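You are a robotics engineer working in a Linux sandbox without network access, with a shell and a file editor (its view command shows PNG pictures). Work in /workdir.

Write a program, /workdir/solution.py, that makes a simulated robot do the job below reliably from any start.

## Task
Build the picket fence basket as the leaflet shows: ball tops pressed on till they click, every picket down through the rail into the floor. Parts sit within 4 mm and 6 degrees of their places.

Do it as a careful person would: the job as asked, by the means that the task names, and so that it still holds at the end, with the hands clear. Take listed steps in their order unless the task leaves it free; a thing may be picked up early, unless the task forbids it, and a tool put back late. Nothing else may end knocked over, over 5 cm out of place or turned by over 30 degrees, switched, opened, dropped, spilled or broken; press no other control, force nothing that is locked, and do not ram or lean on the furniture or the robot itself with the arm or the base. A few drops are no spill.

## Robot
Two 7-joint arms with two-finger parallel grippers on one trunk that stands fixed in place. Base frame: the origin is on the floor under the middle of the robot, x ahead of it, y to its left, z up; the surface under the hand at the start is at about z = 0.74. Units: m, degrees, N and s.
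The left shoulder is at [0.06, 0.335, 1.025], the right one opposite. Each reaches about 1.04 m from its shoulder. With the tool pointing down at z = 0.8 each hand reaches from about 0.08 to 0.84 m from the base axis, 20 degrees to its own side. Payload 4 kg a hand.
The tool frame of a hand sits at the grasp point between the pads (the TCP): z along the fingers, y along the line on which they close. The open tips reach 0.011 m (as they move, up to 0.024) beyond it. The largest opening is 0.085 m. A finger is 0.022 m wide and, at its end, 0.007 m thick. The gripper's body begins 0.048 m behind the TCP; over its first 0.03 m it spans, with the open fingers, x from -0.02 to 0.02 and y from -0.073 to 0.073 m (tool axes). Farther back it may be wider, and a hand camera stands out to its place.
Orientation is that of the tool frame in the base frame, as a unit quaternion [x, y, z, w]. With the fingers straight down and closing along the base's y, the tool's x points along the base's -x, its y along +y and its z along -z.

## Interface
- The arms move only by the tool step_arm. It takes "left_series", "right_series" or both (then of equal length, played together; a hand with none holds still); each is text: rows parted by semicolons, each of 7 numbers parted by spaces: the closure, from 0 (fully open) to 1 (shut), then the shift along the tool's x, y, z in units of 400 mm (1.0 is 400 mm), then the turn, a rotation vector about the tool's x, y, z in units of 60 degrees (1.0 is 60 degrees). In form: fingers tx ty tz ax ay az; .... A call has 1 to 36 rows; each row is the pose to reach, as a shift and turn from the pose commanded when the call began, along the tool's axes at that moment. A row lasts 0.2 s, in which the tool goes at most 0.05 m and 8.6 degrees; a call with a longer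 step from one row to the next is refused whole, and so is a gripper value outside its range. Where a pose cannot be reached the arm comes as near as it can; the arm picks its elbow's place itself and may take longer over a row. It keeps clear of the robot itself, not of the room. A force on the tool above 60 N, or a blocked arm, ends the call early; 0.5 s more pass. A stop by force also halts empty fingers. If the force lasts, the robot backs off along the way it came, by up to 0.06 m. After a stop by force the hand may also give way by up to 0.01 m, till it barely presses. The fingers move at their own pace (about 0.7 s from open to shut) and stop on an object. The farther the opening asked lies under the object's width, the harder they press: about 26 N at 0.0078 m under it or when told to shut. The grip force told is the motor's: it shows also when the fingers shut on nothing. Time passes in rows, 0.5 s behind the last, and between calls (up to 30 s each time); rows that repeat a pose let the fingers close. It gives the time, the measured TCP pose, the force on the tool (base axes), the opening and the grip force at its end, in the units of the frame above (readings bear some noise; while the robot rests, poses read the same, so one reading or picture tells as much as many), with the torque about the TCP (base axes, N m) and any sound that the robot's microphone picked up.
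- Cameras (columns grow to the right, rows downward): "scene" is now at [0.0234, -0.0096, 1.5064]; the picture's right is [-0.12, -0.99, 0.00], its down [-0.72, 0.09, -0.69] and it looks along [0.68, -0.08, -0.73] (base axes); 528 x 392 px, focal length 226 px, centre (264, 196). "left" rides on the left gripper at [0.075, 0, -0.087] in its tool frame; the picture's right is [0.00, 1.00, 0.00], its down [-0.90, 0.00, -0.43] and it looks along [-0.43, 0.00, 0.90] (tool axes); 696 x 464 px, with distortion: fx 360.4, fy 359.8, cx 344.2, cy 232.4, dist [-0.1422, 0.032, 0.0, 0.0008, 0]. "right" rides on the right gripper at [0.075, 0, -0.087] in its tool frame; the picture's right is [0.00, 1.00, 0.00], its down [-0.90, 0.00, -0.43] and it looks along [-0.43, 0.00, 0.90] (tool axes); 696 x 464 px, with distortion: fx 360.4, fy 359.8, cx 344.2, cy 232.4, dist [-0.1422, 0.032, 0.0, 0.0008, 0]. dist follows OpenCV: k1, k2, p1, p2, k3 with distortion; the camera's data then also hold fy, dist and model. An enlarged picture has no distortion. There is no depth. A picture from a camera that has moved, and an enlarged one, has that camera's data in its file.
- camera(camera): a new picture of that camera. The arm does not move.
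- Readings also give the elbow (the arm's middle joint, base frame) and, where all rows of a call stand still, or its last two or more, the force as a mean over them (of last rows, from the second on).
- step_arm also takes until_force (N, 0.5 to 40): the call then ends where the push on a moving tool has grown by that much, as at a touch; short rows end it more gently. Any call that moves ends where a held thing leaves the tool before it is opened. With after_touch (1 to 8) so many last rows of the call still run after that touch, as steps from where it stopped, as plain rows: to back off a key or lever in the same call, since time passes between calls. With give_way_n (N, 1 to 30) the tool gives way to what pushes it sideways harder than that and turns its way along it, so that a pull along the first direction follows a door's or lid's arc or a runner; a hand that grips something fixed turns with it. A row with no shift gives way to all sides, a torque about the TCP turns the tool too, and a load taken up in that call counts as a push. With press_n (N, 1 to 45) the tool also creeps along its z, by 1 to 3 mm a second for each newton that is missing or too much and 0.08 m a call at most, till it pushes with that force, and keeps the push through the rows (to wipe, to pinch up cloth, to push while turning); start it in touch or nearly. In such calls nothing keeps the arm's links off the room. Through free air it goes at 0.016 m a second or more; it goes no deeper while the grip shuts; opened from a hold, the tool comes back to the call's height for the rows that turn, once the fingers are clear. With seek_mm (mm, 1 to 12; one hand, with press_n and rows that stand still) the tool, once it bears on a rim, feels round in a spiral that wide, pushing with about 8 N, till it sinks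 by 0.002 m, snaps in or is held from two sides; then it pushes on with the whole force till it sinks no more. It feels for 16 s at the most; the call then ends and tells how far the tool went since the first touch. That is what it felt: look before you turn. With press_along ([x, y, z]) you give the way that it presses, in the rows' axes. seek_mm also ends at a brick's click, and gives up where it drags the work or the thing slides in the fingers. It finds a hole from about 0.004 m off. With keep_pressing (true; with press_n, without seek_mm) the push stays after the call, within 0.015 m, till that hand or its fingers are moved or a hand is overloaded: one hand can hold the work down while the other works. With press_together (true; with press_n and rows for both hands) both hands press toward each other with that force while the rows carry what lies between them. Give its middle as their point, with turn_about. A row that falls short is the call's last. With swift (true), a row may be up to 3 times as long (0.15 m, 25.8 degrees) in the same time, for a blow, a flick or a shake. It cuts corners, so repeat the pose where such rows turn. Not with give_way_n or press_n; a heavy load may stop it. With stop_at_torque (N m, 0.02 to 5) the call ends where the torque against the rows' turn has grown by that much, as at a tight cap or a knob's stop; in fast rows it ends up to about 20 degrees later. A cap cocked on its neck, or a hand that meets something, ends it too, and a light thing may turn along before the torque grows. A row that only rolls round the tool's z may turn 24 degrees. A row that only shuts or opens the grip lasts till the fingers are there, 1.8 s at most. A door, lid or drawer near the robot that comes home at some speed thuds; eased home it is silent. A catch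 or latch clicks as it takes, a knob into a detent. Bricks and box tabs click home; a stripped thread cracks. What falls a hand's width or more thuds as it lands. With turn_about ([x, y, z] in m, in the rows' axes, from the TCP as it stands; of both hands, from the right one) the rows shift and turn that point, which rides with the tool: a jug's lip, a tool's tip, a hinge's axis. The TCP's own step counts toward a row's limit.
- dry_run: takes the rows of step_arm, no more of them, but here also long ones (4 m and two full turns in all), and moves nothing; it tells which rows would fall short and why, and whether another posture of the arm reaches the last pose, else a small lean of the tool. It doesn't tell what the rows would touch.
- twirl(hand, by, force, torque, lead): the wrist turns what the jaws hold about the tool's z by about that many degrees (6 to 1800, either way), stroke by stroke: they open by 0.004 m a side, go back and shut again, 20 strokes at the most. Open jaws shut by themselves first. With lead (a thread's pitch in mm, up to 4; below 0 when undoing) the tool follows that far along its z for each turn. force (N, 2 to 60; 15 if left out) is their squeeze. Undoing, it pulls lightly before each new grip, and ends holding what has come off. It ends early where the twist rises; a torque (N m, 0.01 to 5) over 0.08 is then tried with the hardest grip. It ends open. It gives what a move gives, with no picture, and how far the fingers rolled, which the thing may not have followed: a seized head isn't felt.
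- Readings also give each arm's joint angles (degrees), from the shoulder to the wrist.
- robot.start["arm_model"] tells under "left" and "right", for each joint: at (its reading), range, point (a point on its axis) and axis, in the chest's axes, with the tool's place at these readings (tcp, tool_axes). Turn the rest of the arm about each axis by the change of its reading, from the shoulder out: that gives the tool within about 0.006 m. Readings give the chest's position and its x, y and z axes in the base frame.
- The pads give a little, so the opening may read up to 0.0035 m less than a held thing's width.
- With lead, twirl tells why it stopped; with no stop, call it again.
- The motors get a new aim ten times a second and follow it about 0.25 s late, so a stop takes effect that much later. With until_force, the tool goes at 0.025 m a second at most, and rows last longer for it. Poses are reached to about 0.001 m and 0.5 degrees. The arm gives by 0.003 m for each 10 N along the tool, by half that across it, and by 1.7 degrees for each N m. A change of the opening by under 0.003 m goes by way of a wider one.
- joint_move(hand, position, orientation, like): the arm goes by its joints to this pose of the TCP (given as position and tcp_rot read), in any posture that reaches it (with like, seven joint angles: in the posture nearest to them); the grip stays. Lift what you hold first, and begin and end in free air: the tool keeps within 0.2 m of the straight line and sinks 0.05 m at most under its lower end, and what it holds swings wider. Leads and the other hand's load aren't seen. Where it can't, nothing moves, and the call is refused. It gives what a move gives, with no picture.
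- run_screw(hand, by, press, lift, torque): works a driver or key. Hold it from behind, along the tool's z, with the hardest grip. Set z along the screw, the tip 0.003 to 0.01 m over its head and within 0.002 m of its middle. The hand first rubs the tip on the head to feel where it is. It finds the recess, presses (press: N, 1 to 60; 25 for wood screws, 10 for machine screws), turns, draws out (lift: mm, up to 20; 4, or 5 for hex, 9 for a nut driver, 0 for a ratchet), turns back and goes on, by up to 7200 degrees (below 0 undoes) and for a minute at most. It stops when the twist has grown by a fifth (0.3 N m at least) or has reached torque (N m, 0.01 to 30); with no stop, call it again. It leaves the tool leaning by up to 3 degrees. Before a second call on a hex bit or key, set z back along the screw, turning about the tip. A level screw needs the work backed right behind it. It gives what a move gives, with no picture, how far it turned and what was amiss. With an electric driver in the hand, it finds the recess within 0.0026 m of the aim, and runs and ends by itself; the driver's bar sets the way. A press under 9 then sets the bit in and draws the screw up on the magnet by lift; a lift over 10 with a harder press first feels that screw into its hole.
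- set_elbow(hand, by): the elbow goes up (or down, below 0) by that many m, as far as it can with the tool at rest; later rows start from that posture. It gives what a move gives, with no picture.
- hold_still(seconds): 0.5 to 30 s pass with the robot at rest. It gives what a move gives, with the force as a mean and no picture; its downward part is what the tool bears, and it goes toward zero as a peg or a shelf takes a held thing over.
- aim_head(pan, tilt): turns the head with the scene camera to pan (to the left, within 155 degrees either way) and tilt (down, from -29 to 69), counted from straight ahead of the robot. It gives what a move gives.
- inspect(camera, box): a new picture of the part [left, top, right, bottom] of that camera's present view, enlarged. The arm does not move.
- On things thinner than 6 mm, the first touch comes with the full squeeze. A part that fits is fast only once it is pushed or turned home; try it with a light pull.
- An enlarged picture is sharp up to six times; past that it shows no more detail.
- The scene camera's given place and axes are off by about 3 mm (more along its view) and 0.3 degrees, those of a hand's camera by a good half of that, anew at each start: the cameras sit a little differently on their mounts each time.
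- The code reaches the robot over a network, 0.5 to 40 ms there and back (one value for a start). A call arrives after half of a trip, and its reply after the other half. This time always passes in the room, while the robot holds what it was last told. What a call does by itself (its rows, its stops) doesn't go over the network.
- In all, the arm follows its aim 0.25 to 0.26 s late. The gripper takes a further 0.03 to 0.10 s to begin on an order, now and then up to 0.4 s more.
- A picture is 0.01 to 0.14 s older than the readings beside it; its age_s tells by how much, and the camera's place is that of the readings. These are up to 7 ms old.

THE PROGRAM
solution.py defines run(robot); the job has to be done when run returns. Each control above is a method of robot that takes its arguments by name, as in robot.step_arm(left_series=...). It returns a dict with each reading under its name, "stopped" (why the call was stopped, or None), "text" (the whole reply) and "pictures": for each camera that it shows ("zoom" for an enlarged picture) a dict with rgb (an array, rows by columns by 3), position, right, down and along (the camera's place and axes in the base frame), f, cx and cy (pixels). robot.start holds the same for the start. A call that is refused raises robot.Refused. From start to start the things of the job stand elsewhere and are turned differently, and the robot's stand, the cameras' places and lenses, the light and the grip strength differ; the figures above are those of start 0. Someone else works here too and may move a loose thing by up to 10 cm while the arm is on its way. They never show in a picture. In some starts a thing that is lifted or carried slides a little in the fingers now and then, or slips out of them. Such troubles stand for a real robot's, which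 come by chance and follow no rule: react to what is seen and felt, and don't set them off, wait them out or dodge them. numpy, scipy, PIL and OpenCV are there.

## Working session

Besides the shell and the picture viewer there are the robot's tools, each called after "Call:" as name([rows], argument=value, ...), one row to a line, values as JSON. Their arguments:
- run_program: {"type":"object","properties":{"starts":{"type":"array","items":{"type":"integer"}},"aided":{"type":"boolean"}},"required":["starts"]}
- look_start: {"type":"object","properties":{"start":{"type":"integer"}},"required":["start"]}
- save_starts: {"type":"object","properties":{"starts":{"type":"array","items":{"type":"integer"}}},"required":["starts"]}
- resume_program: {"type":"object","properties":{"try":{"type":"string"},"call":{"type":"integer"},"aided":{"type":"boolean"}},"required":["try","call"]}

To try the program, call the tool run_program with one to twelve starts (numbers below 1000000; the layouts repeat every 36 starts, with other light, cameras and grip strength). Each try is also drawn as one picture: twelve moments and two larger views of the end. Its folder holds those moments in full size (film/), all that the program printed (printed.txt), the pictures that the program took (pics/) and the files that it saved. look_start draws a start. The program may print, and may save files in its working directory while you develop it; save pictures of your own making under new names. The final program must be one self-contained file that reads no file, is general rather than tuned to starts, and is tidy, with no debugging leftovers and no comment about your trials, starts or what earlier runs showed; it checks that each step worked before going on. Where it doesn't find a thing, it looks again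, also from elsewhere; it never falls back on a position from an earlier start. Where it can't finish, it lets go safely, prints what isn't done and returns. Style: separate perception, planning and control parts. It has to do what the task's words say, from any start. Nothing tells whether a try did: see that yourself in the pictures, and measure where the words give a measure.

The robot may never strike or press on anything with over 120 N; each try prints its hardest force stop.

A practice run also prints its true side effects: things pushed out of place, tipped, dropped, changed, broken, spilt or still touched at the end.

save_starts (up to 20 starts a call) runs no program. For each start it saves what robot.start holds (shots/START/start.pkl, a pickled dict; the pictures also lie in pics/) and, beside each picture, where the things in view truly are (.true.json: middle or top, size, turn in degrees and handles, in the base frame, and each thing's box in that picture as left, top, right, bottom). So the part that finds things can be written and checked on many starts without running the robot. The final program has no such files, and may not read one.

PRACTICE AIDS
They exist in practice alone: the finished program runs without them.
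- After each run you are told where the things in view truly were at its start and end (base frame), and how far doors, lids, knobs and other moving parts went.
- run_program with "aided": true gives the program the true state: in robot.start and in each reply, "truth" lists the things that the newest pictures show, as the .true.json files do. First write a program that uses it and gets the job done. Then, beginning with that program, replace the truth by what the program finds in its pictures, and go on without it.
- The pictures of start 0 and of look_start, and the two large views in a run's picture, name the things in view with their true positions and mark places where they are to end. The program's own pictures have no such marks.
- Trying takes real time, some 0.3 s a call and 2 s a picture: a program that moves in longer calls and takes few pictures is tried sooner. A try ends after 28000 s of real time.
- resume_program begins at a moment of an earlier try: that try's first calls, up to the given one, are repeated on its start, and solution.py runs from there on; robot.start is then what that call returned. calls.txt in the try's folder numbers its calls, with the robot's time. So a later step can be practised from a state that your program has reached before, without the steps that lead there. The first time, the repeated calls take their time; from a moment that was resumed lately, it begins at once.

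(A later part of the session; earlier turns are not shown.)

```bash
cd /workdir && cat src/30_view.py src/45_search.py
```

```text
# ----------------------------------------------------------------------------------------------
# Perception
# ----------------------------------------------------------------------------------------------

class View:
    """A picture with its camera's pose, corrected for the camera's seat, colour cast and offset."""

    FAR = 9.0

    def __init__(self, picture, seat=np.zeros(6), gain=1.0, offset=0.0):
        self.rgb = (np.asarray(picture["rgb"]) * gain).astype(np.float32)
        self.log = np.log(self.rgb + 8)
        self.told = shift(np.asarray(picture["position"]) - offset)
        axes = np.column_stack([picture[name] for name in ("right", "down", "along")])
        self.told[:3, :3] = Rotation.from_matrix(axes).as_matrix()
        self.pose = nudge(self.told, seat)
        self.focal = np.array([picture["f"], picture.get("fy", picture["f"])])
        self.centre = np.array([picture["cx"], picture["cy"]]) - 0.5
        self.lens = np.asarray(picture.get("dist", np.zeros(5)), float)
        self.size = np.array(self.rgb.shape[1::-1])
        self.depth = np.full(self.rgb.shape[:2], self.FAR, np.float32)

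    @property
    def eye(self):
        return origin(self.pose)

    def project(self, points, pose=None):
        local = carry(inverse(self.pose if pose is None else pose), points)
        depth = np.maximum(local[..., 2], 1e-3)
        x, y = local[..., 0] / depth, local[..., 1] / depth
        k1, k2, p1, p2, k3 = self.lens
        r2 = np.minimum(x * x + y * y, 4)
        k = 1 + r2 * (k1 + r2 * (k2 + r2 * k3))
        bent = [x * k + 2 * p1 * x * y + p2 * (r2 + 2 * x * x),
                y * k + 2 * p2 * x * y + p1 * (r2 + 2 * y * y)]
        return np.stack(bent, -1) * self.focal + self.centre

    def rays(self, pixels):
        bent = (np.asarray(pixels, float) - self.centre) / self.focal
        flat = cv2.undistortPoints(bent.reshape(-1, 1, 2), np.eye(3), self.lens).reshape(bent.shape) if bent.size else bent
        return unit(np.concatenate([flat, np.ones_like(flat[..., :1])], -1)) @ self.pose[:3, :3].T

    def on_level(self, pixels, z):
        rays = self.rays(pixels)
        return self.eye + rays * (z - self.eye[2]) / np.minimum(rays[..., 2:], -1e-3)

    def pixel_size(self, points):
        return np.maximum((points - self.eye) @ axis(self.pose, 2), 1e-3) / self.focal[0]

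    def inside(self, pixels, border=1):
        return np.all((pixels >= border) & (pixels <= self.size - 1 - border), -1)

    def sample(self, image, pixels):
        flat = np.clip(pixels, -1e4, 1e4).astype(np.float32).reshape(-1, pixels.shape[-2], 2)
        values = cv2.remap(image, flat, None, cv2.INTER_LINEAR, borderMode=cv2.BORDER_REPLICATE)
        return values.reshape(pixels.shape[:-1] + image.shape[2:])

    def colours(self, points):
        """Logarithms of red, green and blue at these points."""
        return self.sample(self.log, self.project(points))

    def ahead(self, points):
        """Those of the points that lie well in front of the camera."""
        ways = points - self.eye
        return points[ways @ axis(self.pose, 2) > 0.01 + 0.5 * np.linalg.norm(ways, axis=1)]

    def screened_by(self, cloud, spacing=0.004):
        """Notes how far off the known things are, given as points on their surfaces."""
        cloud, self.depth[:] = self.ahead(cloud), self.FAR
        pixels, distances = self.project(cloud), np.linalg.norm(cloud - self.eye, axis=1)
        radii = np.minimum(0.6 * spacing / self.pixel_size(cloud) + 0.5, 90).astype(int)
        shown = np.flatnonzero(self.inside(pixels, -radii[:, None]))
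        for i in shown[np.argsort(-distances[shown])]:
            cv2.circle(self.depth, np.rint(pixels[i]).astype(int), radii[i], distances[i], -1)
        return self

    def blank_out(self, points):
        """Marks all that lies within these points' outline as hidden."""
        points = self.ahead(points)
        if len(points):
            hull = cv2.convexHull(self.project(points).astype(np.int32))
            cv2.polylines(cv2.fillConvexPoly(self.depth, hull, 0), [hull], True, 0, 12)

    def shows(self, points, pixels):
        distances = np.linalg.norm(points - self.eye, axis=-1)
        return self.inside(pixels) & (self.sample(self.depth, pixels) > distances - 0.004)


def warmth(log_colours):
    """High on wood, low on the teal mat."""
    return log_colours[..., 0] - log_colours[..., 2]


def redness(log_colours):
    return log_colours[..., 0] - log_colours[..., 1]


def plane_grid(xs, ys, z):
    x, y = np.meshgrid(xs, ys, indexing="ij")
    return np.stack([x, y, np.full_like(x, z)], -1)


# An outline is an array of edge samples, each a point, its tangent and its outward normal.

def edge_line(start, end, outward, spacing=0.004):
    start, end = np.array(start, float), np.array(end, float)
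    count = max(1, round(np.linalg.norm(end - start) / spacing))
    return np.array([[start + (end - start) * (i + 0.5) / count, unit(end - start), outward]
                     for i in range(count)])


def edge_rectangle(x, y, z, half, outward, spacing=0.004):
    centre, sides = np.array([x, y, z]), []
    for normal, along, a, b in ((EX, EY, *half), (EY, EX, *half[::-1])):
        for sign in (-1, 1):
            middle, reach = centre + sign * a * normal, (b - 0.0015) * along
            sides.append(edge_line(middle - reach, middle + reach, sign * outward * normal, spacing))
    return np.concatenate(sides)


def edge_circle(centre, radius, outward, first=EX, second=EY, count=12):
    angles = np.arange(count)[:, None] * 2 * np.pi / count
    radial = np.cos(angles) * first + np.sin(angles) * second
    tangent = np.cos(angles) * second - np.sin(angles) * first
    return np.stack([np.asarray(centre) + radius * radial, tangent, outward * radial], 1)


def carry_outline(pose, outline):
    moved = outline @ pose[:3, :3].T
    moved[:, 0] += origin(pose)
    return moved


def openings_outline(z, hole_radius):
    slots = [edge_rectangle(x, y, z, SLOT_HALF[::-1] if turned else SLOT_HALF, -1)
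             for _, x, y, turned in PICKET_PLACES]
    return np.concatenate(slots + [edge_circle((x, y, z), hole_radius, -1) for x, y in HOLES])


def skyline(outline, eye):
    """The part of a top face's rim whose side wall is hidden from the eye."""
    return outline[np.sum(outline[:, 2] * (eye - outline[:, 0]), 1) < 0]


def floor_outline(eye):
    rim = edge_rectangle(0, 0, 0, FLOOR_HALF, 1)
    return np.concatenate([openings_outline(0, FLOOR_HOLE_RADIUS), skyline(rim, eye)])


def mat_outline(_eye):
    return edge_rectangle(np.mean(MAT_X), 0, MAT_Z, TEAL_HALF, 1, 0.006)


def rail_outline(eye):
    rim = np.concatenate([edge_rectangle(0, 0, RAIL_THICKNESS, RAIL_HALF, 1),
                          edge_rectangle(0, 0, RAIL_THICKNESS, RAIL_WINDOW, -1)])
    return np.concatenate([openings_outline(RAIL_THICKNESS, RAIL_HOLE_RADIUS), skyline(rim, eye)])


@cache
def shape_edges(shape):
    """Samples on the edges of a part's pieces, each a point, its tangent and its two faces' normals."""
    samples = []
    for piece in shape.pieces:
        hull = ConvexHull(np.concatenate([
            [(i * shape.thickness / 2, j * width, z) for i in (-1, 1) for j in (-1, 1)] if shape.thickness
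            else edge_circle(z * EZ, width, 1, count=24)[:, 0] for z, width in piece]))
        for (face, corner), other in np.ndenumerate(hull.neighbors):
            normals = hull.equations[[face, other], :3]
            if other > face and normals[0] @ normals[1] < 0.999:
                start, end = hull.points[np.delete(hull.simplices[face], corner)]
                spacing = 0.004 if abs(start[2] - end[2]) > 0.03 else 0.0015
                samples += [[*sample[:2], *normals] for sample in edge_line(start, end, EZ, spacing)]
    return np.array(samples)


def silhouette(shape, eye):
    """The outline of a part as seen from this eye."""
    if shape is RAIL:
        return rail_outline(eye)
    points, tangents, first, second = np.moveaxis(shape_edges(shape), 1, 0)
    sight, outward = unit(eye - points), unit(first + second)
    rim = np.sum(sight * first, 1) * np.sum(sight * second, 1) < 0
    hidden = shape.contains(points + 0.0003 * outward + np.arange(0, 0.04, 0.002)[:, None, None] * sight).any(0)
    return np.stack([points, tangents, outward], 1)[rim & ~hidden]


def darker_outside(slopes):
    return -slopes[..., 0]


def any_change(slopes):
    grey = slopes.mean(-1, keepdims=True)
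    return np.sqrt(grey[..., 0] ** 2 + 6 * np.sum((slopes - grey) ** 2, -1))


class EdgeMatch:
    """The picture's edges that lie within some reach of an outline's samples."""

    def __init__(self, view, pose, outline, reach, contrast, camera=None):
        placed = carry_outline(pose, outline)
        points = placed[:, 0]
        pixels = view.project(points, camera)
        tangent = unit(view.project(points + 1e-4 * placed[:, 1], camera) - pixels)
        outward = view.project(points + 1e-4 * placed[:, 2], camera) - pixels
        normal = tangent[:, ::-1] * (1, -1)
        normal *= np.sign(np.sum(normal * outward, 1))[:, None]
        scale = view.pixel_size(points)
        count = int(np.clip(2 * reach / np.median(scale), 4, 160)) + 4
        steps = np.arange(-count, count + 1) / 2
        track = pixels[:, None] + steps[:, None] * normal[:, None]
        profile = np.mean([view.sample(view.rgb, track + side * tangent[:, None])
                           for side in (-2, -1, 0, 1, 2)], 0)
        slopes = ndimage.gaussian_filter1d(profile, 1.6, axis=1, order=1)
        strength = contrast(slopes / (profile.mean(1, keepdims=True) + 15))[:, 3:-3]
        best = np.argmax(strength[:, 1:-1], 1) + 1
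        before, peak, after = (strength[np.arange(len(best)), best + i] for i in (-1, 0, 1))
        offset = steps[3:-3][best] + 0.25 * (after - before) / np.maximum(2 * peak - before - after, 1e-6)
        self.shown = view.inside(track[:, 0]) & view.inside(track[:, -1]) & view.shows(points, pixels)
        keep = self.shown & (peak > 0.008) & (peak >= np.maximum(before, after))
        self.view, self.points, self.scale, self.strength = view, outline[keep, 0], scale[keep], peak[keep]
        self.normal, self.edges = normal[keep], (pixels + offset[:, None] * normal)[keep]

    def misses(self, pose, camera=None):
        """How far each sample lies off its edge."""
        pixels = self.view.project(carry(pose, self.points), camera)
        return np.sum((pixels - self.edges) * self.normal, 1) * self.scale


def tempered(misses, scale):
    """Residuals whose squares grow only slowly for samples that caught a wrong edge."""
    return np.sign(misses) * np.sqrt(np.log1p((misses / scale) ** 2))


def fit_outline(views, pose, outline_for, freedom, reaches, contrast=darker_outside):
    """Refines a pose on picture edges. Gives the pose and the share of its outline that was seen.

    freedom: the expected error along and about each of the pose's own axes; 0 holds it fixed.
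    """
    freedom, start = np.array(freedom, float), pose
    free = np.diag(freedom)[:, freedom > 0]
    state = np.zeros(free.shape[1])
    for reach in reaches:
        matches = [EdgeMatch(view, pose, outline_for(carry(inverse(pose), view.eye)), reach, contrast)
                   for view in views]

        def residuals(trial):
            misses = np.concatenate([match.misses(nudge(start, free @ trial)) for match in matches])
            return np.concatenate([tempered(misses, reach / 4), trial])

        state = least_squares(residuals, state, method="lm", max_nfev=200).x
        pose = nudge(start, free @ state)
    hits = sum(np.sum(np.abs(match.misses(pose)) < np.maximum(0.0005, match.scale)) for match in matches)
    return pose, hits / max(sum(match.shown.sum() for match in matches), 20)


def calibrate(views_by_camera, kit):
    """Fits the kit's pose and each camera's seat to views of the floor from several sides."""
    names = list(views_by_camera)
    kit_freedom = np.array([0.02, 0.02, 0.0001, 0, 0, 3])
    seat_freedom = np.array([0.0015] * 3 + [0.15] * 3) / 4

    def unpack(state):
        seats = {name: state[6 * i + 6:6 * i + 12] * seat_freedom * (2 if name == "scene" else 1)
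                 for i, name in enumerate(names)}
        return nudge(kit, state[:6] * kit_freedom), seats

    matches = []
    for name in names:
        for view in views_by_camera[name]:
            seen, share = fit_outline([view], kit, floor_outline, [0.02, 0.02, 0.005, 0.3, 0.3, 3],
                                      (0.008, 0.004, 0.002, 0.001))
            if share > 0.4:
                outline = floor_outline(carry(inverse(seen), view.eye))
                matches.append((name, EdgeMatch(view, seen, outline, 0.0008, darker_outside)))

    def residuals(state, scale):
        pose, seats = unpack(state)
        misses = [match.misses(pose, nudge(match.view.told, seats[name])) for name, match in matches]
        return np.concatenate([tempered(miss, scale) for miss in misses] + [state * 0.0003 / scale])

    state = np.zeros(6 + 6 * len(names))
    for scale in (0.004, 0.0003):
        state = least_squares(residuals, state, args=(scale,), method="lm").x
    used = {name: sum(other == name for other, _ in matches) for name in names}
    return *unpack(state), used


def find_kit(view):
    """The kit's rough pose from an overview: the teal mat with its wooden floor and blocks."""
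    cell, z = 0.005, TABLE_HEIGHT - TABLE_Z
    xs, ys = np.arange(0.0, 1.1, cell), np.arange(-0.9, 0.9, cell)
    plan = warmth(view.colours(plane_grid(xs, ys, z - 0.008))).astype(np.float32)
    around = plane_grid(np.arange(-70, 56) * cell, np.arange(-90, 91) * cell, 0)
    best = (0.4, None)
    for yaw in range(-24, 25, 2):
        x, y, _ = np.moveaxis(carry(turn(-yaw * EZ), around), -1, 0)

        def within(x0, x1, y0, y1, margin=0.0):
            return (x > x0 - margin) & (x < x1 + margin) & (y > y0 - margin) & (y < y1 + margin)

        wood = ~within(*MAT_X, *MAT_Y)
        for block in (*TRAY_BLOCKS, FLOOR_BLOCK):
            wood |= within(*block[:4])
        known = within(*MAT_X, *MAT_Y, 0.03) & ~within(-0.13, 0.2, -0.42, -0.14)
        scores = cv2.matchTemplate(plan, wood.astype(np.float32), cv2.TM_CCOEFF_NORMED,
                                   mask=known.astype(np.float32))
        scores = np.where(np.abs(scores) <= 1, scores, 0)
        i, j = np.unravel_index(np.argmax(scores), scores.shape)
        if scores[i, j] > best[0]:
            best = scores[i, j], shift(xs[i + 70], ys[j + 90], z) @ turn(yaw * EZ)
    if best[1] is None:
        return None
    return fit_outline([view], best[1], floor_outline, [0.01, 0.01, 0, 0, 0, 1], (0.008, 0.006))[0]


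# The ranges of log(red / green) and log(green / blue) that each paint shows, from full light to shade.
PAINTS = {"white": ((0.02, 0.07), (0.24, 0.33)), "pink": ((0.28, -0.10), (0.70, 0.23)),
          "red": ((0.43, -0.30), (2.00, 0.30)), "wood": ((0.17, 0.32), (0.42, 0.68))}


def has_paint(log_colours, colour):
    tint, (low, high) = -np.diff(log_colours), PAINTS[colour]
    return np.all((tint > low) & (tint < high), -1) & (log_colours[..., 0] > (4.1 if colour == "white" else 3.7))


def along_edges(edges, aside=0):
    """Ten pixels along each edge, this many pixels to its side."""
    ways = edges[:, 1] - edges[:, 0]
    return edges[:, 0] + np.linspace(0.05, 0.95, 10)[:, None, None] * ways + aside * unit(ways)[:, ::-1] * (1, -1)


def straight_edges(view):
    """The picture's straight edges, each as its two end pixels."""
    detector = cv2.createLineSegmentDetector(quant=1.2)
    layers = (90 * (view.log[..., 1] - 2.9), 128 + 130 * (warmth(view.log) - 0.4))
    found = [detector.detect(np.clip(layer, 0, 255).astype(np.uint8))[0] for layer in layers]
    return np.concatenate([np.zeros((0, 1, 4))] + [edges for edges in found if edges is not None]).reshape(-1, 2, 2)


def known_outline(relief, eye):
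    """The edges of the tray and of the parts whose poses are known."""
    outlines, parts = [carry_outline(relief.floor, openings_outline(0, FLOOR_HOLE_RADIUS))], list(relief.parts)
    for pose, (x0, x1, y0, y1, top) in [(relief.kit, (*MAT_X, *MAT_Y, TABLE_Z))] + relief.blocks:
        box = Shape("block", (((MAT_Z, (y1 - y0) / 2), (top, (y1 - y0) / 2)),), x1 - x0)
        parts.append((box, pose @ shift((x0 + x1) / 2, (y0 + y1) / 2, 0)))
    outlines += [carry_outline(pose, edge_rectangle(0, 0, z, RAIL_WINDOW, -1))
                 for shape, pose in parts if shape is RAIL for z in (0, RAIL_THICKNESS)]
    for shape, pose in parts:
        local, edges = carry(inverse(pose), eye), shape_edges(shape)
        facing = np.any(np.sum(edges[:, 2:] * (local - edges[:, :1]), -1) > 0, 1) & bool(shape.thickness)
        outlines += [carry_outline(pose, edges[facing, :3]), carry_outline(pose, silhouette(shape, local))]
    return np.concatenate(outlines)


@cache
def cutout(shape):
    """A part as a flat figure: its rim, points inside it, and the way from its middle plane to a face.

    A stick's rim also has samples beyond its ends, where no edge may run on.
    """
    if shape is RAIL:
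        rims = [edge_rectangle(0, 0, RAIL_THICKNESS / 2, half, outward, 0.025)
                for half, outward in ((RAIL_HALF, 1), (RAIL_WINDOW, -1))]
        return np.concatenate(rims), rims[0][:, 0] - 0.004 * rims[0][:, 2], RAIL_THICKNESS / 2 * EZ
    corners = [(0, width, z) for z, width in ((shape.foot, 0), *shape.profile, (shape.top, 0))]
    side = np.concatenate([edge_line(a, b, unit(np.cross(np.subtract(b, a), EX)), 0.009)
                           for a, b in itertools.pairwise(corners) if np.linalg.norm(np.subtract(b, a)) > 0.0045])
    beyond = [[(0, shape.half_width(0.05), z), EZ, EY] for past in (0.01, 0.02, 0.03) for z in (-past, shape.top + past)]
    side = np.concatenate([side, beyond])
    inside = np.linspace(shape.foot + 0.004, shape.top - 0.008, 14)[:, None] * EZ
    return np.concatenate([side, side * (1, -1, 1)]), inside, shape.thickness / 2 * EX


class Clues:
    """What a view tells of a missing part: its paint, and edges that no known thing accounts for."""

    BINS, GRAIN_CONTRAST = 16, 0.33

    def __init__(self, view, known, colour):
        self.view, edges, smooth = view, straight_edges(view), cv2.GaussianBlur(view.log, (0, 0), 0.8)
        self.paint = has_paint(smooth, colour)
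        dashes = view.project(known[:, :1] + np.array([[-0.002], [0.002]]) * known[:, 1:2])
        explained = self.look_up(self.distance_maps(dashes), along_edges(edges), edges[:, 1] - edges[:, 0]) < 2
        painted = np.any([self.paint[self.cells(along_edges(edges, aside))] for aside in (-3, 3)], 0)
        painted &= view.depth[self.cells(along_edges(edges))] > 0.15
        left, right = (view.log[self.cells(along_edges(edges, aside))].mean(0) for aside in (-2, 2))
        distinct = any_change(left - right) > self.GRAIN_CONTRAST * (colour == "wood")
        self.edges = edges[(explained.mean(0) < 0.7) & (painted.mean(0) > 0.5) & distinct]
        self.to_any, self.to_fresh = self.distance_maps(edges), self.distance_maps(self.edges)

    def bin_of(self, ways):
        return np.arctan2(ways[..., 1], ways[..., 0]) / np.pi * self.BINS

    def cells(self, pixels):
        index = np.clip(np.rint(pixels), 0, self.view.size - 1).astype(int)
        return index[..., 1], index[..., 0]

    def distance_maps(self, edges):
        """For each direction, how many pixels away the nearest edge of about that direction lies."""
        edges = edges[np.all(self.view.inside(edges, -50), 1)]
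        bins, maps = self.bin_of(edges[:, 1] - edges[:, 0]), []
        for number in range(self.BINS):
            alike = np.abs((bins - number + self.BINS / 2) % self.BINS - self.BINS / 2) < 1.1
            drawn = cv2.polylines(np.ones(self.paint.shape, np.uint8), list(np.rint(edges[alike]).astype(np.int32)), False, 0)
            maps.append(np.minimum(cv2.distanceTransform(drawn, cv2.DIST_L2, 3), 99))
        return np.array(maps)

    def look_up(self, maps, pixels, ways):
        return maps[(np.rint(self.bin_of(ways)).astype(int) % self.BINS, *self.cells(pixels))]

    def edge_votes(self, points, tangents, slack):
        """1 on a fresh edge, 0 on a known one or out of sight, below 0 where no edge shows."""
        pixels = self.view.project(points)
        ways = self.view.project(points + 0.001 * tangents) - pixels
        reach = np.maximum(slack / self.view.pixel_size(points), 1.2)
        fresh, near = (np.exp(-(self.look_up(maps, pixels, ways) / reach) ** 2) for maps in (self.to_fresh, self.to_any))
        return (fresh + 0.5 * (near - 1)) * self.view.shows(points, pixels)

    def votes(self, shape, poses, slack):
        """How well the view bears out each of these poses of a part: at most 1, and 0 if it can't tell."""
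        rim, inside, face = cutout(shape)
        axes, places = np.swapaxes(poses[:, :3, :3], 1, 2), origin(poses)[:, None]
        sight = unit(self.view.eye - places[:, 0] - shape.middle @ axes)
        if not shape.thickness:
            across = unit(np.cross(axes[:, 2], sight))
            axes = np.stack([np.cross(across, axes[:, 2]), across, axes[:, 2]], 1)
        local = np.sum(axes * sight[:, None], -1)
        side = -np.sign(local @ face)[:, None] * np.sign(local @ rim[:, 2].T)
        edges = self.edge_votes(places + (rim[:, 0] + side[..., None] * face) @ axes, rim[:, 1] @ axes, slack)
        beyond = np.abs(rim[:, 0, 2] - shape.middle[2]) > shape.middle[2] + 0.005
        edges[:, beyond] = -2 * np.maximum(edges[:, beyond], 0)
        inside = places + inside @ axes
        pixels = self.view.project(inside)
        paint = np.where(self.paint[self.cells(pixels)], 0.2, -1) * self.view.shows(inside, pixels)
        return 0.8 * np.mean(edges * np.sqrt(1.0001 - (local @ rim[:, 1].T) ** 2), 1) + paint.mean(1)


def lines_in_space(first, second, floor_z):
    """The stretches of line that fresh edges in two views could have in common, as pairs of ends."""
    a, b = (clues.view.rays(clues.edges[np.linalg.norm(np.diff(clues.edges, axis=1)[:, 0], axis=1) > 10])
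            for clues in (first, second))
    planes_a, planes_b = unit(np.cross(a[:, 0], a[:, 1]))[:, None], unit(np.cross(b[:, 0], b[:, 1]))[None]
    base, ways = second.view.eye - first.view.eye, np.cross(planes_a, planes_b)

    def hits(eye, rays, planes, base):
        return eye + rays * ((planes @ base)[..., None] / (np.sum(rays * planes[:, :, None], -1) + 1e-12))[..., None]

    ends = np.concatenate([hits(first.view.eye, a[:, None], planes_b, base),
                           hits(second.view.eye, b[None], planes_a, -base)], 2)
    order = np.argsort(np.sum(ends * ways[:, :, None], -1), -1)
    shared = np.take_along_axis(ends, order[..., 1:3, None], 2)
    lengths, heights = np.linalg.norm(shared[..., 1, :] - shared[..., 0, :], axis=-1), shared[..., 2] - floor_z
    return shared[(order[..., 0] // 2 != order[..., 1] // 2) & (np.linalg.norm(ways, axis=-1) > 0.1)
                  & (lengths > 0.012) & (lengths < 0.21) & np.all((heights > TABLE_Z - 0.005) & (heights < 0.19), -1)]


def best_lines(all_clues, floor_z, count=20):
    """Distinct lines in space, those first that have most fresh edges along them in all views."""
    lines = np.concatenate([lines_in_space(a, b, floor_z) for a, b in itertools.combinations(all_clues, 2)])
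    if not len(lines):
        return
    middles, ways = lines.mean(1), unit(lines[:, 1] - lines[:, 0])
    points = middles[:, None] + np.linspace(-0.06, 0.06, 25)[:, None] * ways[:, None]
    votes = sum(clues.edge_votes(points, ways[:, None], 0.0015) for clues in all_clues)
    support = np.maximum(votes - 1, 0).sum(1)
    while count and support.max() > 1:
        best, count = np.argmax(support), count - 1
        yield middles[best], ways[best]
        support[(np.abs(ways @ ways[best]) > 0.99)
                & (np.linalg.norm(np.cross(middles - middles[best], ways[best]), axis=1) < 0.005)] = 0


def poses_along(shape, point, way):
    """Poses of a part that have one of its long edges on a line."""
    if shape is RAIL:
        edges = [shift(0, 0, RAIL_THICKNESS / 2) @ turn(90 * i * EZ) @ shift(half[i], 0, 0) @ turn(90 * EX)
                 for half in (RAIL_HALF, RAIL_WINDOW) for i in (0, 1)]
    else:
        edges = [shift(shape.middle + shape.half_width(0.05) * EY) @ turn(flip * EY) for flip in (0, 180)]
    line = shift(point) @ turn(swing(EZ, way))
    rolls = np.array([turn(roll * EZ) for roll in range(0, 360, 15)])
    slides = np.array([shift(slide * EZ) for slide in np.arange(-0.066, 0.067, 0.006)])
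    return (line @ rolls[:, None, None] @ slides[:, None] @ inverse(np.array(edges))).reshape(-1, 4, 4)


def ends_of(shape, pose):
    return carry(pose, cutout(shape)[1][[0, -1]])


def search_part(all_clues, shape, relief, guesses):
    """Poses that a missing part may have, best first, each with its mean vote."""
    random = np.random.default_rng(0)

    def best_of(poses, slack):
        votes = np.mean([clues.votes(shape, poses, slack) for clues in all_clues], 0)
        votes -= np.maximum(relief.sunk_share(shape, poses) - 0.25, 0)
        return votes.max(), poses[np.argmax(votes)]

    def polished(pose):
        for size in (0.004, 0.003, 0.002, 0.002, 0.001, 0.001, 0.0005):
            steps = size * random.normal(size=(250, 6)) * (random.random((250, 6)) < 0.5)
            moves = np.tile(np.eye(4), (250, 1, 1))
            moves[1:, :3, :3] = Rotation.from_rotvec(steps[1:, 3:] * (12, 12, 10 if shape is RAIL else 50)).as_matrix()
            moves[1:, :3, 3] = steps[1:, :3]
            vote, pose = best_of(pose @ shift(shape.middle) @ moves @ shift(-shape.middle), max(size * 0.8, 0.0015))
        return vote, pose

    rough = [best_of(poses_along(shape, *line), 0.003) for line in best_lines(all_clues, origin(relief.kit)[2])]
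    rough = sorted(rough, key=lambda fit: -fit[0])[:6] + [best_of(np.array(guesses), 0.003)]
    return sorted((polished(pose) for _, pose in rough), key=lambda fit: -fit[0])


def measure_part(views, shape, pose):
    """Refines a part's pose on close views. Also gives the share of its outline that fits."""
    lit_face = shape in (PICKET, HEART) and abs(pose[2, 0]) > 0.6

    def outline(eye):
        samples = silhouette(shape, eye + shape.middle)
        if lit_face:
            samples[:, 0, 0] = np.sign(eye[0]) * shape.thickness / 2
        return carry_outline(shift(-shape.middle), samples)

    flips = (0, 180) if shape is POST else (180 * (shape is RAIL and tilt_of(pose) > 90),)
    freedom = [0.004, 0.004, 0.006, 3, 3, 10 if shape.thickness else 0]
    fits = [fit_outline(views, pose @ shift(shape.middle) @ turn(flip * EY), outline, freedom,
                        (0.004, 0.003, 0.002, 0.001), any_change) for flip in flips]
    centred, share = max(fits, key=lambda fit: fit[1])
    log("flips", [fit[1] for fit in fits])
    return centred @ shift(-shape.middle), share


def painted_share(views, shape, pose, colour):
    """The share of a part's visible middle line that has its paint."""
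    points = carry(pose, cutout(shape)[1])
    seen = np.concatenate([has_paint(view.colours(points), colour)[view.shows(points, view.project(points))]
                           for view in views])
    return seen.sum() / max(len(seen), 4)


def shows_part(view, shape, pose, colour):
    """Whether a view bears out that a part is at about this pose."""
    if shape is BALL:
        ring = edge_circle(origin(pose), 0.007, 1, axis(view.pose, 0), axis(view.pose, 1))[:, 0]
        return np.median(goldness(view.colours(ring))) > 0.5
    pose, share = fit_outline([view], pose, partial(silhouette, shape), [0.0005, 0.0005, 0.004, 0.5, 0.5, 0],
                              (0.004, 0.002, 0.0015), any_change)
    return share + painted_share([view], shape, pose, colour) > 0.75
```

```bash
cd /workdir && cat src/65_scout.py src/58_bench.py
```

```text
# ----------------------------------------------------------------------------------------------
# The job
# ----------------------------------------------------------------------------------------------

class Scout:
    """Takes the cameras to where they see the things, and keeps the bench's record up to date."""

    def __init__(self, robot, bench, mover):
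        self.robot, self.bench, self.mover = robot, bench, mover
        self.head, self.surveyed = Camera(robot, "scene"), False

    def survey(self):
        bench = self.bench
        tray = find_kit(self.head.last)
        for hand in self.mover.hands.values():
            hand.arm.bench = shift(0.5, 0.1, 0.77) if tray is None else tray
            hand.go(raised(hand.aim, max(1.05 - origin(hand.aim)[2], 0)))
            hand.swing_to(hand.arm.rest, hand.arm.joints(hand.arm.rest))
        view, kit = self.find_tray()
        bench.kit = bench.floor = kit
        for arm in self.mover.arms:
            arm.bench = bench.kit
        self.head.gain = colour_gain(view, bench.kit)
        bench.leaflet = find_leaflet(view, bench.kit)
        bench.parts = [Part(HEART, bench.pose_of(place)) for place in holders(PICKET) + holders(POST)]
        self.calibrate()
        self.mover.park()
        bench.leaflet = find_leaflet(self.head.picture(), bench.kit)
        sockets = np.array([bench.pose_of(place) for place in holders(PICKET)])
        colours = picket_colours([self.head.zoom(origin(sockets) + 0.1 * EZ, 0.05)], sockets)
        bench.parts = (
            [Part(place.shape, bench.pose_of(place), place=place) for place in holders(POST) + holders(RAIL)]
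            + [Part(HEART if colour == "red" else PICKET, bench.pose_of(place), colour, place=place)
               for place, colour in zip(holders(PICKET), colours)]
            + [Part(BALL, sockets[4], state="lost") for _ in HOLES])
        self.surveyed = True

    def find_tray(self):
        for pan, tilt in ((0, 55), (20, 50), (-20, 50), (0, 40), (0, 66)):
            self.robot.aim_head(pan=pan, tilt=tilt)
            view = self.head.picture()
            kit = find_kit(view)
            if kit is not None:
                return view, kit
        raise Setback("the kit's tray is nowhere to be seen")

    def calibrate(self):
        bench = self.bench
        views = {"scene": [self.basket_view()]}
        for side, hand in self.mover.hands.items():
            views[side] = []
            for yaw in (180, 110, 40):
                self.mover.look(hand, origin(bench.kit), 0.29,
                                [(SIDES[side] * (yaw + off), abs(off) / 10) for off in range(-30, 31, 15)], 0.05)
                view = hand.camera.picture()
                if not views[side]:
                    bench.kit, _ = fit_outline([view], bench.kit, floor_outline, [0.02, 0.02, 0, 0, 0, 3],
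                                               (0.016, 0.008, 0.004, 0.002))
                    hand.camera.gain = colour_gain(view, bench.kit)
                views[side].append(view)
        kit, seats, used = calibrate(views, bench.kit)
        bench.kit = bench.floor = kit
        for camera in (self.head, *(hand.camera for hand in self.mover.hands.values())):
            camera.seat = seats[camera.name]
        log("kit", mm(origin(bench.kit)), yaw_of(bench.kit), used)

    def screened(self, view, *without):
        """The view with what the known things and the hands hide in it."""
        bench = self.bench
        clouds = [part.points for part in bench.standing(*without)] + [block_points(bench, 0.004)]
        clouds += [carry(hand.pose, hand_points(round(hand.width, 3))) for hand in self.mover.hands.values()]
        return view.screened_by(np.concatenate(clouds))

    def basket_view(self, heights=(0,)):
        self.mover.park()
        return self.head.zoom(carry(self.bench.floor, [(x, y, z) for x, y in HOLES for z in heights]), 0.03)

    def check_tray(self):
        """Measures the floor's place anew and, if it has moved, the tray's. Searches for them if they are gone."""
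        bench, freedom, reaches = self.bench, [0.01, 0.01, 0, 0, 0, 2], (0.008, 0.004, 0.002, 0.001)
        for _ in range(2):
            floor, share = fit_outline([self.screened(self.basket_view())], bench.floor, floor_outline, freedom, reaches)
            log("TRAY", mm(origin(floor) - origin(bench.floor)), "%.2f %.2f" % (yaw_of(floor) - yaw_of(bench.floor), share))
            if share > 0.45:
                if not is_near(floor, bench.floor, 0.0005, 0.25):
                    kit, share = fit_outline([self.screened(view) for view in self.overviews()], bench.kit,
                                             mat_outline, freedom, reaches, warmth)
                    log("MAT", mm(origin(kit) - origin(bench.kit)), "%.2f %.2f" % (yaw_of(kit) - yaw_of(bench.kit), share))
                    bench.move(bench.kit if share < 0.6 or is_near(kit, bench.kit, 0.0012, 0.2) else kit, floor)
                break
            kit = find_kit(self.head.picture())
            if kit is None or is_near(kit, bench.floor, 0.004, 2):
                break
            bench.move(kit @ inverse(bench.floor) @ bench.kit, kit)
        bench.shaken = False

    def overviews(self):
        self.mover.park()
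        return [self.head.zoom(carry(self.bench.kit, [(x, y + dy, 0) for x in (-0.3, 0.25) for dy in (-0.3, 0.3)]), 0)
                for y in (-0.25, 0.25)]

    def top_views(self, near):
        """Views down on the parts of the bench that the head sees badly, from the nearest on."""
        kit = self.bench.kit
        targets = carry(kit, [(x, y, MAT_Z) for x, y in (
            (-0.005, -0.25), (-0.095, -0.25), (0.09, -0.25), (-0.08, 0.26), (0.12, 0), (0, 0), (0.08, 0.3), (-0.15, 0),
            (0, 0.14), (0, -0.13))])
        yaws = [(yaw_of(kit) + yaw, 0 if yaw % 180 == 90 else 3) for yaw in range(0, 360, 45)]
        for target in sorted(targets, key=lambda target: np.linalg.norm(target - near)):
            hand = self.mover.nearest_hand(target)
            self.mover.look(hand, target, 0.35, yaws, 0)
            yield [hand.camera.picture()]

    def find_balls(self):
        bench = self.bench
        lost = [part for part in bench.parts if part.shape is BALL and part.state == "lost"]
        for views in itertools.chain([self.overviews()], self.top_views(lost[0].middle)):
            tried = []
            while lost and (place := self.likeliest_ball(views, tried)) is not None:
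                tried.append(place)
                if self.examine_ball(lost[-1], place):
                    lost.pop()
            if not lost:
                return
        for ball in lost:
            ball.state = "missing"

    def likeliest_ball(self, views, tried):
        """The best place, other than the tried ones, at which these views show an unknown ball top."""
        bench = self.bench
        relief, known = bench.relief(), [origin(part.pose) for part in bench.standing() if part.shape is BALL]
        spots = [(place[2] > origin(bench.kit)[2] + RAIL_SEAT, share < 0.5, -place[1], tuple(place))
                 for view in views for place, share in spot_balls(view, relief, known)
                 if all(np.linalg.norm(other - place) > 0.028 for other in tried)]
        return np.array(min(spots)[-1]) if spots else None

    def examine_ball(self, ball, place):
        """Measures a ball top near a place from two sides. Tells whether one is there."""
        bench, hand = self.bench, self.mover.nearest_hand(place)
        ball.put(shift(place), "lost")
        self.mover.look(hand, place, 0.28, part=ball)
        views = [hand.camera.zoom(place, 0.035)]
        pose = measure_ball(views, place)
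        if pose is not None:
            inward = np.sign(hand.arm.shoulder[1] - place[1]) * EY
            self.mover.look_from(hand, [(shift(bench.kit[:3, :3] @ way * 0.06) @ hand.aim, rank)
                                        for rank, way in enumerate((inward, -inward, -EX, EX))], ball)
            views.append(hand.camera.zoom(origin(pose), 0.035))
            pose = measure_ball(views, origin(pose))
        if pose is not None:
            pose = measure_ball(views, origin(bench.resting(pose)), height_known=True)
        log("spot", mm(carry(inverse(bench.kit), place)), None if pose is None else (mm(carry(inverse(bench.kit), origin(pose))), tilt_of(pose)))
        if pose is not None and all(gap(other.pose, pose)[0] > 0.015 for other in bench.standing() if other.shape is BALL):
            bench.settle(ball, pose)
        return ball.state == "known"

    def views_round(self, part, target, close_on=None):
        """Slanting views of a place from the head and from a hand, enlarged if there are points to close in on."""
        self.mover.park()
        views = [self.screened(self.head.zoom(target, 0.2) if close_on is None else self.head.zoom(close_on, 0.02), part)]
        hand = self.mover.nearest_hand(target)
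        for azimuth in (60, 180, 300):
            self.mover.look(hand, target, 0.34, sight=axis(turn(azimuth * EZ) @ turn(152 * EY), 2),
                            part=None if close_on is None else part)
            views.append(self.screened(hand.camera.picture() if close_on is None else hand.camera.zoom(close_on, 0.02), part))
        return views

    def find_part(self, part):
        """Searches for a post, a picket or the rail, from where it was last known outward."""
        bench = self.bench
        regions = carry(bench.kit, [(x, y, 0.02) for x in (-0.13, 0.07) for y in (-0.28, 0, 0.28)])
        last, tried = part.middle * (1, 1, 0) + regions[0] * EZ, []
        guesses = [part.pose] + [bench.pose_of(place) for place in holders(part.shape) + bench.open_places()
                                 if place.shape is part.shape and bench.has_room_for(part, bench.pose_of(place))]

        def sightings():
            doubtful = []
            for target in [last] + sorted(regions, key=lambda region: np.linalg.norm(region - last)):
                fits = self.search_round(part, target, guesses)
                yield from [pose for vote, pose in fits if vote > 0.22][:3]
                doubtful += fits
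            yield from [pose for _, pose in sorted(doubtful, key=lambda fit: -fit[0])][:12]

        for pose in sightings():
            ends = ends_of(part.shape, pose)
            if all(np.abs(ends - other).max() > 0.004 for other in tried):
                tried.append(ends)
                if self.examine_part(part, pose):
                    return
        part.state = "missing"

    def search_round(self, part, target, guesses):
        """Poses that a lost part may have round a place, best first, each with its vote."""
        bench, views = self.bench, self.views_round(part, target)
        for view in views if bench.leaflet is not None else ():
            view.blank_out(carry(bench.leaflet, leaflet_points(0.02)))
        relief = bench.relief(part)
        clues = [Clues(view, known_outline(relief, view.eye), part.paint) for view in views]
        fits = search_part(clues, part.shape, relief, guesses)
        log("SEARCH", part, [("%.2f" % vote, *mm(carry(inverse(bench.kit) @ pose, part.shape.middle)).astype(int).tolist(), round(tilt_of(pose))) for vote, pose in fits[:3]])
        return [(vote, pose) for vote, pose in fits if vote > 0.1 and bench.has_room_for(part, pose)]

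    def examine_part(self, part, pose):
        """Measures a post, a picket or the rail at about this pose. Tells whether it is there."""
        part.put(pose, "unsure")
        views = self.views_round(part, part.middle, part.points)
        pose, share = measure_part(views, part.shape, pose)
        painted = painted_share(views, part.shape, pose, part.paint)
        log("EXAMINE", part, mm(carry(inverse(self.bench.kit) @ pose, part.shape.middle)), "tilt %.1f slant %.2f share %.2f paint %.2f" % (tilt_of(pose), pose[2, 1], share, painted))
        if share > 0.55 and painted > 0.65 and self.bench.has_room_for(part, pose):
            self.bench.settle(part, pose)
        else:
            part.state = "lost"
        return part.state == "known"

    def refresh(self):
        """Measures what may have moved, and searches for what is lost."""
        if not self.surveyed:
            self.survey()
        if self.bench.shaken:
            self.check_tray()
        for part in self.bench.parts:
            if part.state == "unsure" and part.shape is BALL:
                self.examine_ball(part, origin(part.pose))
            elif part.state == "unsure":
                self.examine_part(part, part.pose)
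        for part in self.bench.parts:
            if part.state == "lost":
                self.find_balls() if part.shape is BALL else self.find_part(part)

    def check_rail(self, hand, rail):
        """Makes sure that the rail lies level on the posts' shoulders."""
        self.mover.look(hand, rail.middle, 0.27)
        pose, share = fit_outline([self.screened(hand.camera.picture(), rail)], rail.pose, rail_outline,
                                  [0.003, 0.003, 0.01, 5, 5, 2], (0.005, 0.003, 0.002, 0.001))
        proud = carry(pose, [(x, y, 0) for x, y in HOLES])[:, 2] - origin(rail.pose)[2]
        log("RAILCHECK", mm(proud), mm(origin(pose) - origin(rail.pose)), share)
        if share < 0.5 or proud.max() > 0.005:
            rail.doubt()
            raise Setback("the rail is not down on the posts")

    def review(self):
        """Looks the basket over, and doubts each fitted part that doesn't show in its place."""
        view = self.basket_view((0, 0.14))
        for part in [part for part in self.bench.parts if part.fitted and part.shape is not POST]:
            if not shows_part(self.screened(view, part), part.shape, part.pose, part.paint):
                log("REVIEW doubts", part)
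                part.doubt()

    def confirm(self, hand, part):
        """Looks at a part from the hand that is about to take it. Gives how far it is off its known place."""
        if part.failed_grasps or part.shape not in (BALL, RAIL):
            return 0 * EZ
        if part.shape is BALL:
            if hiding_cost(self.bench.relief(part), part, hand.pose) > 2.5:
                return 0 * EZ
            seen = measure_ball([hand.camera.zoom(origin(part.pose), 0.035)], origin(part.pose), height_known=True)
        else:
            seen, share = fit_outline([self.screened(hand.camera.picture(), part)], part.pose, rail_outline,
                                      [0.01, 0.01, 0, 0, 0, 2], (0.006, 0.003, 0.0015))
            log("rail share", share)
            seen = seen if share > 0.35 else None
        log("again", part, None if seen is None else (mm(origin(seen) - origin(part.pose)), tilt_of(seen)))
        if seen is None or np.linalg.norm(origin(seen) - origin(part.pose)) > 0.004:
            raise Setback(f"the {part} is no longer where it was")
        return origin(seen) - origin(part.pose)


@dataclass(eq=False)
class Place:
    """Where a part may go: in the floor's frame for a step of the leaflet, else in the kit's.

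    mouths: the heights over it at which the part must find a hole.
    """
    shape: Shape
    pose: np.ndarray
    mouths: tuple = ()
    colour: str = ""
    step: int = 0

    @property
    def grade(self):
        """The least grade of grasp with which a part can be put here."""
        return FITTING if self.step else FIRM if tilt_of(self.pose) < 5 else ROUGH

    def __str__(self):
        x, y, _ = origin(self.pose) * 1000
        return f"{self.colour} {self.shape.name} at ({x:.0f}, {y:.0f}) mm from the floor's middle".strip()


@dataclass(eq=False)
class Part:
    """A part with its last known pose.

    state: 'known', 'unsure' (to be measured), 'lost' (to be searched for) or 'missing' (searched for in vain).
    vetted: whether it was considered, since it came to lie there, if it has to be moved out of the way.
    """
    shape: Shape
    pose: np.ndarray
    colour: str = ""
    state: str = "known"
    place: Place = None
    vetted: bool = False
    attempts: int = 0
    failed_grasps: tuple = ()

    def __str__(self):
        return f"{self.colour} {self.shape.name}".strip()

    @property
    def paint(self):
        return self.colour or ("wood" if self.shape is POST else "white")

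    @property
    def middle(self):
        return carry(self.pose, self.shape.middle)

    @property
    def points(self):
        return carry(self.pose, shape_points(self.shape, 0.004))

    @property
    def some_points(self):
        points = shape_points(self.shape, 0.004)
        return carry(self.pose, points[np.random.default_rng(0).permutation(len(points))[:24]])

    @property
    def fitted(self):
        return self.place is not None and self.place.step > 0

    def put(self, pose, state="known", place=None):
        self.pose, self.state, self.place, self.vetted = pose, state, place, False

    def doubt(self):
        self.put(self.pose, "unsure")


def leaflet_places():
    pin_top = POST_SEAT + POST.top
    return ([Place(POST, shift(x, y, POST_SEAT), (-POST_SEAT,), step=2) for x, y in HOLES]
            + [Place(RAIL, shift(0, 0, RAIL_SEAT), (pin_top - RAIL_SEAT,), step=3)]
            + [Place(BALL, shift(x, y, BALL_SEAT), (pin_top - BALL_SEAT - BALL.foot,), step=4) for x, y in HOLES]
            + [Place(HEART if colour == "red" else PICKET, shift(x, y, PICKET_SEAT) @ turn(angle * EZ),
                     (RAIL_SEAT + RAIL_THICKNESS - PICKET_SEAT, -PICKET_SEAT), colour, 5 if colour == "white" else 6)
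               for colour, x, y, angle in PICKET_PLACES])


def holders(shape):
    """Places on the tray where a part can wait in the attitude in which it is fitted."""
    if shape is BALL:
        return [Place(BALL, shift(x, y, MAT_Z - BALL.foot))
                for x, y in ((-0.145, 0), (-0.145, -0.045), (-0.145, 0.045), (-0.145, -0.085), (-0.145, 0.085), (0, 0.25))]
    if shape is RAIL:
        return [Place(RAIL, shift(RAIL_REST))]
    if shape is POST:
        return [Place(POST, shift(socket), (0.021,)) for socket in POST_SOCKETS]
    return [Place(shape, shift(socket), (0.023,)) for socket in PICKET_SOCKETS]


def beds(shape):
    """Places on the mat where a fallen part can be laid down, to be taken up in a better grip."""
    height, tilt = (BALL_RADIUS, BALL_LYING_TILT) if shape is BALL else (0.009, 90)
    middle = 0 * EZ if shape is BALL else shape.middle
    spots = [(-0.155, y, heading) for y in (0, -0.05, 0.05) for heading in (90, 270, 60, 120, 240, 300)]
    spots += [(0, 0.25, heading) for heading in (0, 180, 30, 150, 210, 330)]
    return [Place(shape, shift(x, y, MAT_Z + height) @ turn(heading * EZ) @ turn(tilt * EY) @ shift(-middle))
            for x, y, heading in spots if shape is not RAIL]


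def open_spots(shape):
    """Places with no holder where a part can be stood."""
    return [Place(shape, shift(x, y, z - shape.foot) @ turn(90 * (shape is not RAIL) * EZ))
            for x, y, z in ((0.02, 0.25, MAT_Z), (0, 0, 0), (-0.135, 0, MAT_Z))]


class Bench(Site):
    """What is known of the things on the bench."""

    def __init__(self):
        super().__init__()
        self.parts, self.places = [], leaflet_places()
        self.shaken = False

    def standing(self, *without):
        return [part for part in self.parts if part.state in ("known", "unsure") and part not in without]

    def strays(self, *without):
        return [part for part in self.standing(*without) if part.place is None]

    def loose(self, shape, colour=""):
        return [part for part in self.standing() if part.shape is shape and part.colour == colour and not part.fitted]

    def open_places(self):
        return [place for place in self.places if all(part.place is not place for part in self.parts)]

    def solids(self, *without):
        return [(part.shape, part.pose) for part in self.standing(*without)]

    def relief(self, *without):
        return Relief(self, self.solids(*without))

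    def pose_of(self, place):
        return (self.floor if place.step else self.kit) @ place.pose

    def free(self, places, part):
        """Those of the places that nothing but this part stands in or close to."""
        relief = self.relief(part)
        return [place for place in places if relief.clearance(
            raised(self.pose_of(place), max(place.mouths, default=0) + 0.002), shape_points(part.shape, 0.003)) >= 0.007]

    def strays_near(self, points, reach, *without):
        tree = KDTree(points)
        return [other for other in self.strays(*without) if tree.query(other.points)[0].min() < reach]

    def strays_over(self, part, pose):
        """The stray things that a part would touch on its way straight up from this pose."""
        return self.strays_near(swept(carry(pose, shape_points(part.shape, 0.004)), 0.1 * EZ), 0.004, part)

    def has_room_for(self, part, pose):
        """Whether a part at this pose would neither stick in something nor hug another part all along."""
        relief, core = self.relief(part), carry(pose, cutout(part.shape)[1])
        distances = relief.tree.query(core)[0]
        inside = np.any([shape.contains(carry(inverse(other), core)) for shape, other in relief.parts], 0)
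        return (np.mean(inside & (distances < 0.01)) + relief.sunk_share(part.shape, pose) < 0.35
                and np.mean(distances < 0.0065) < 0.7)

    def settle(self, part, pose):
        """Records a part's measured pose, squared up with the socket or the level that it rests on."""
        shape, middle, tilt = part.shape, carry(pose, part.shape.middle), tilt_of(pose)
        for place in holders(shape) + self.open_places():
            off = np.linalg.norm(middle - carry(self.pose_of(place), shape.middle))
            suits = place.shape is shape and place.mouths and place.colour in ("", part.colour)
            if suits and tilt < (1.5 if shape is RAIL else 5) and off < (0.003 if place.step else 0.004):
                return part.put(self.pose_of(place), place=place)
        if shape is POST or (shape in (PICKET, HEART) and tilt > 30 and abs(pose[2, 1]) < 0.12):
            sunk = Relief(self).ground_at(middle) + (shape.thickness / 2 or shape.half_width(0.05)) - middle[2]
            if abs(tilt - 90) < 2 and abs(sunk) < 0.002:
                middle, tilt = middle + sunk * EZ, 90
            heading = np.degrees(np.arctan2(pose[1, 2], pose[0, 2]))
            pose = shift(middle) @ turn(heading * EZ) @ turn(tilt * EY) @ shift(-shape.middle)
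        part.put(pose)

    def move(self, kit, floor):
        """Records new poses of the tray and the floor, and so of the parts that sit in them."""
        for part in self.parts:
            if part.place:
                part.pose = (floor @ inverse(self.floor) if part.fitted else kit @ inverse(self.kit)) @ part.pose
        self.kit, self.floor = kit, floor

    def resting(self, ball):
        """A ball top's measured pose, set down on the level that it is nearest to."""
        rise = -BALL.foot if tilt_of(ball) < 45 else BALL_RADIUS
        levels = Relief(self).ground_at(origin(ball) + edge_circle(0 * EZ, 0.003, 1)[:, 0]) + rise
        change = min(levels - origin(ball)[2], key=lambda change: abs(change - 0.002))
        return raised(ball, change) if -0.005 < change < 0.009 else ball
```

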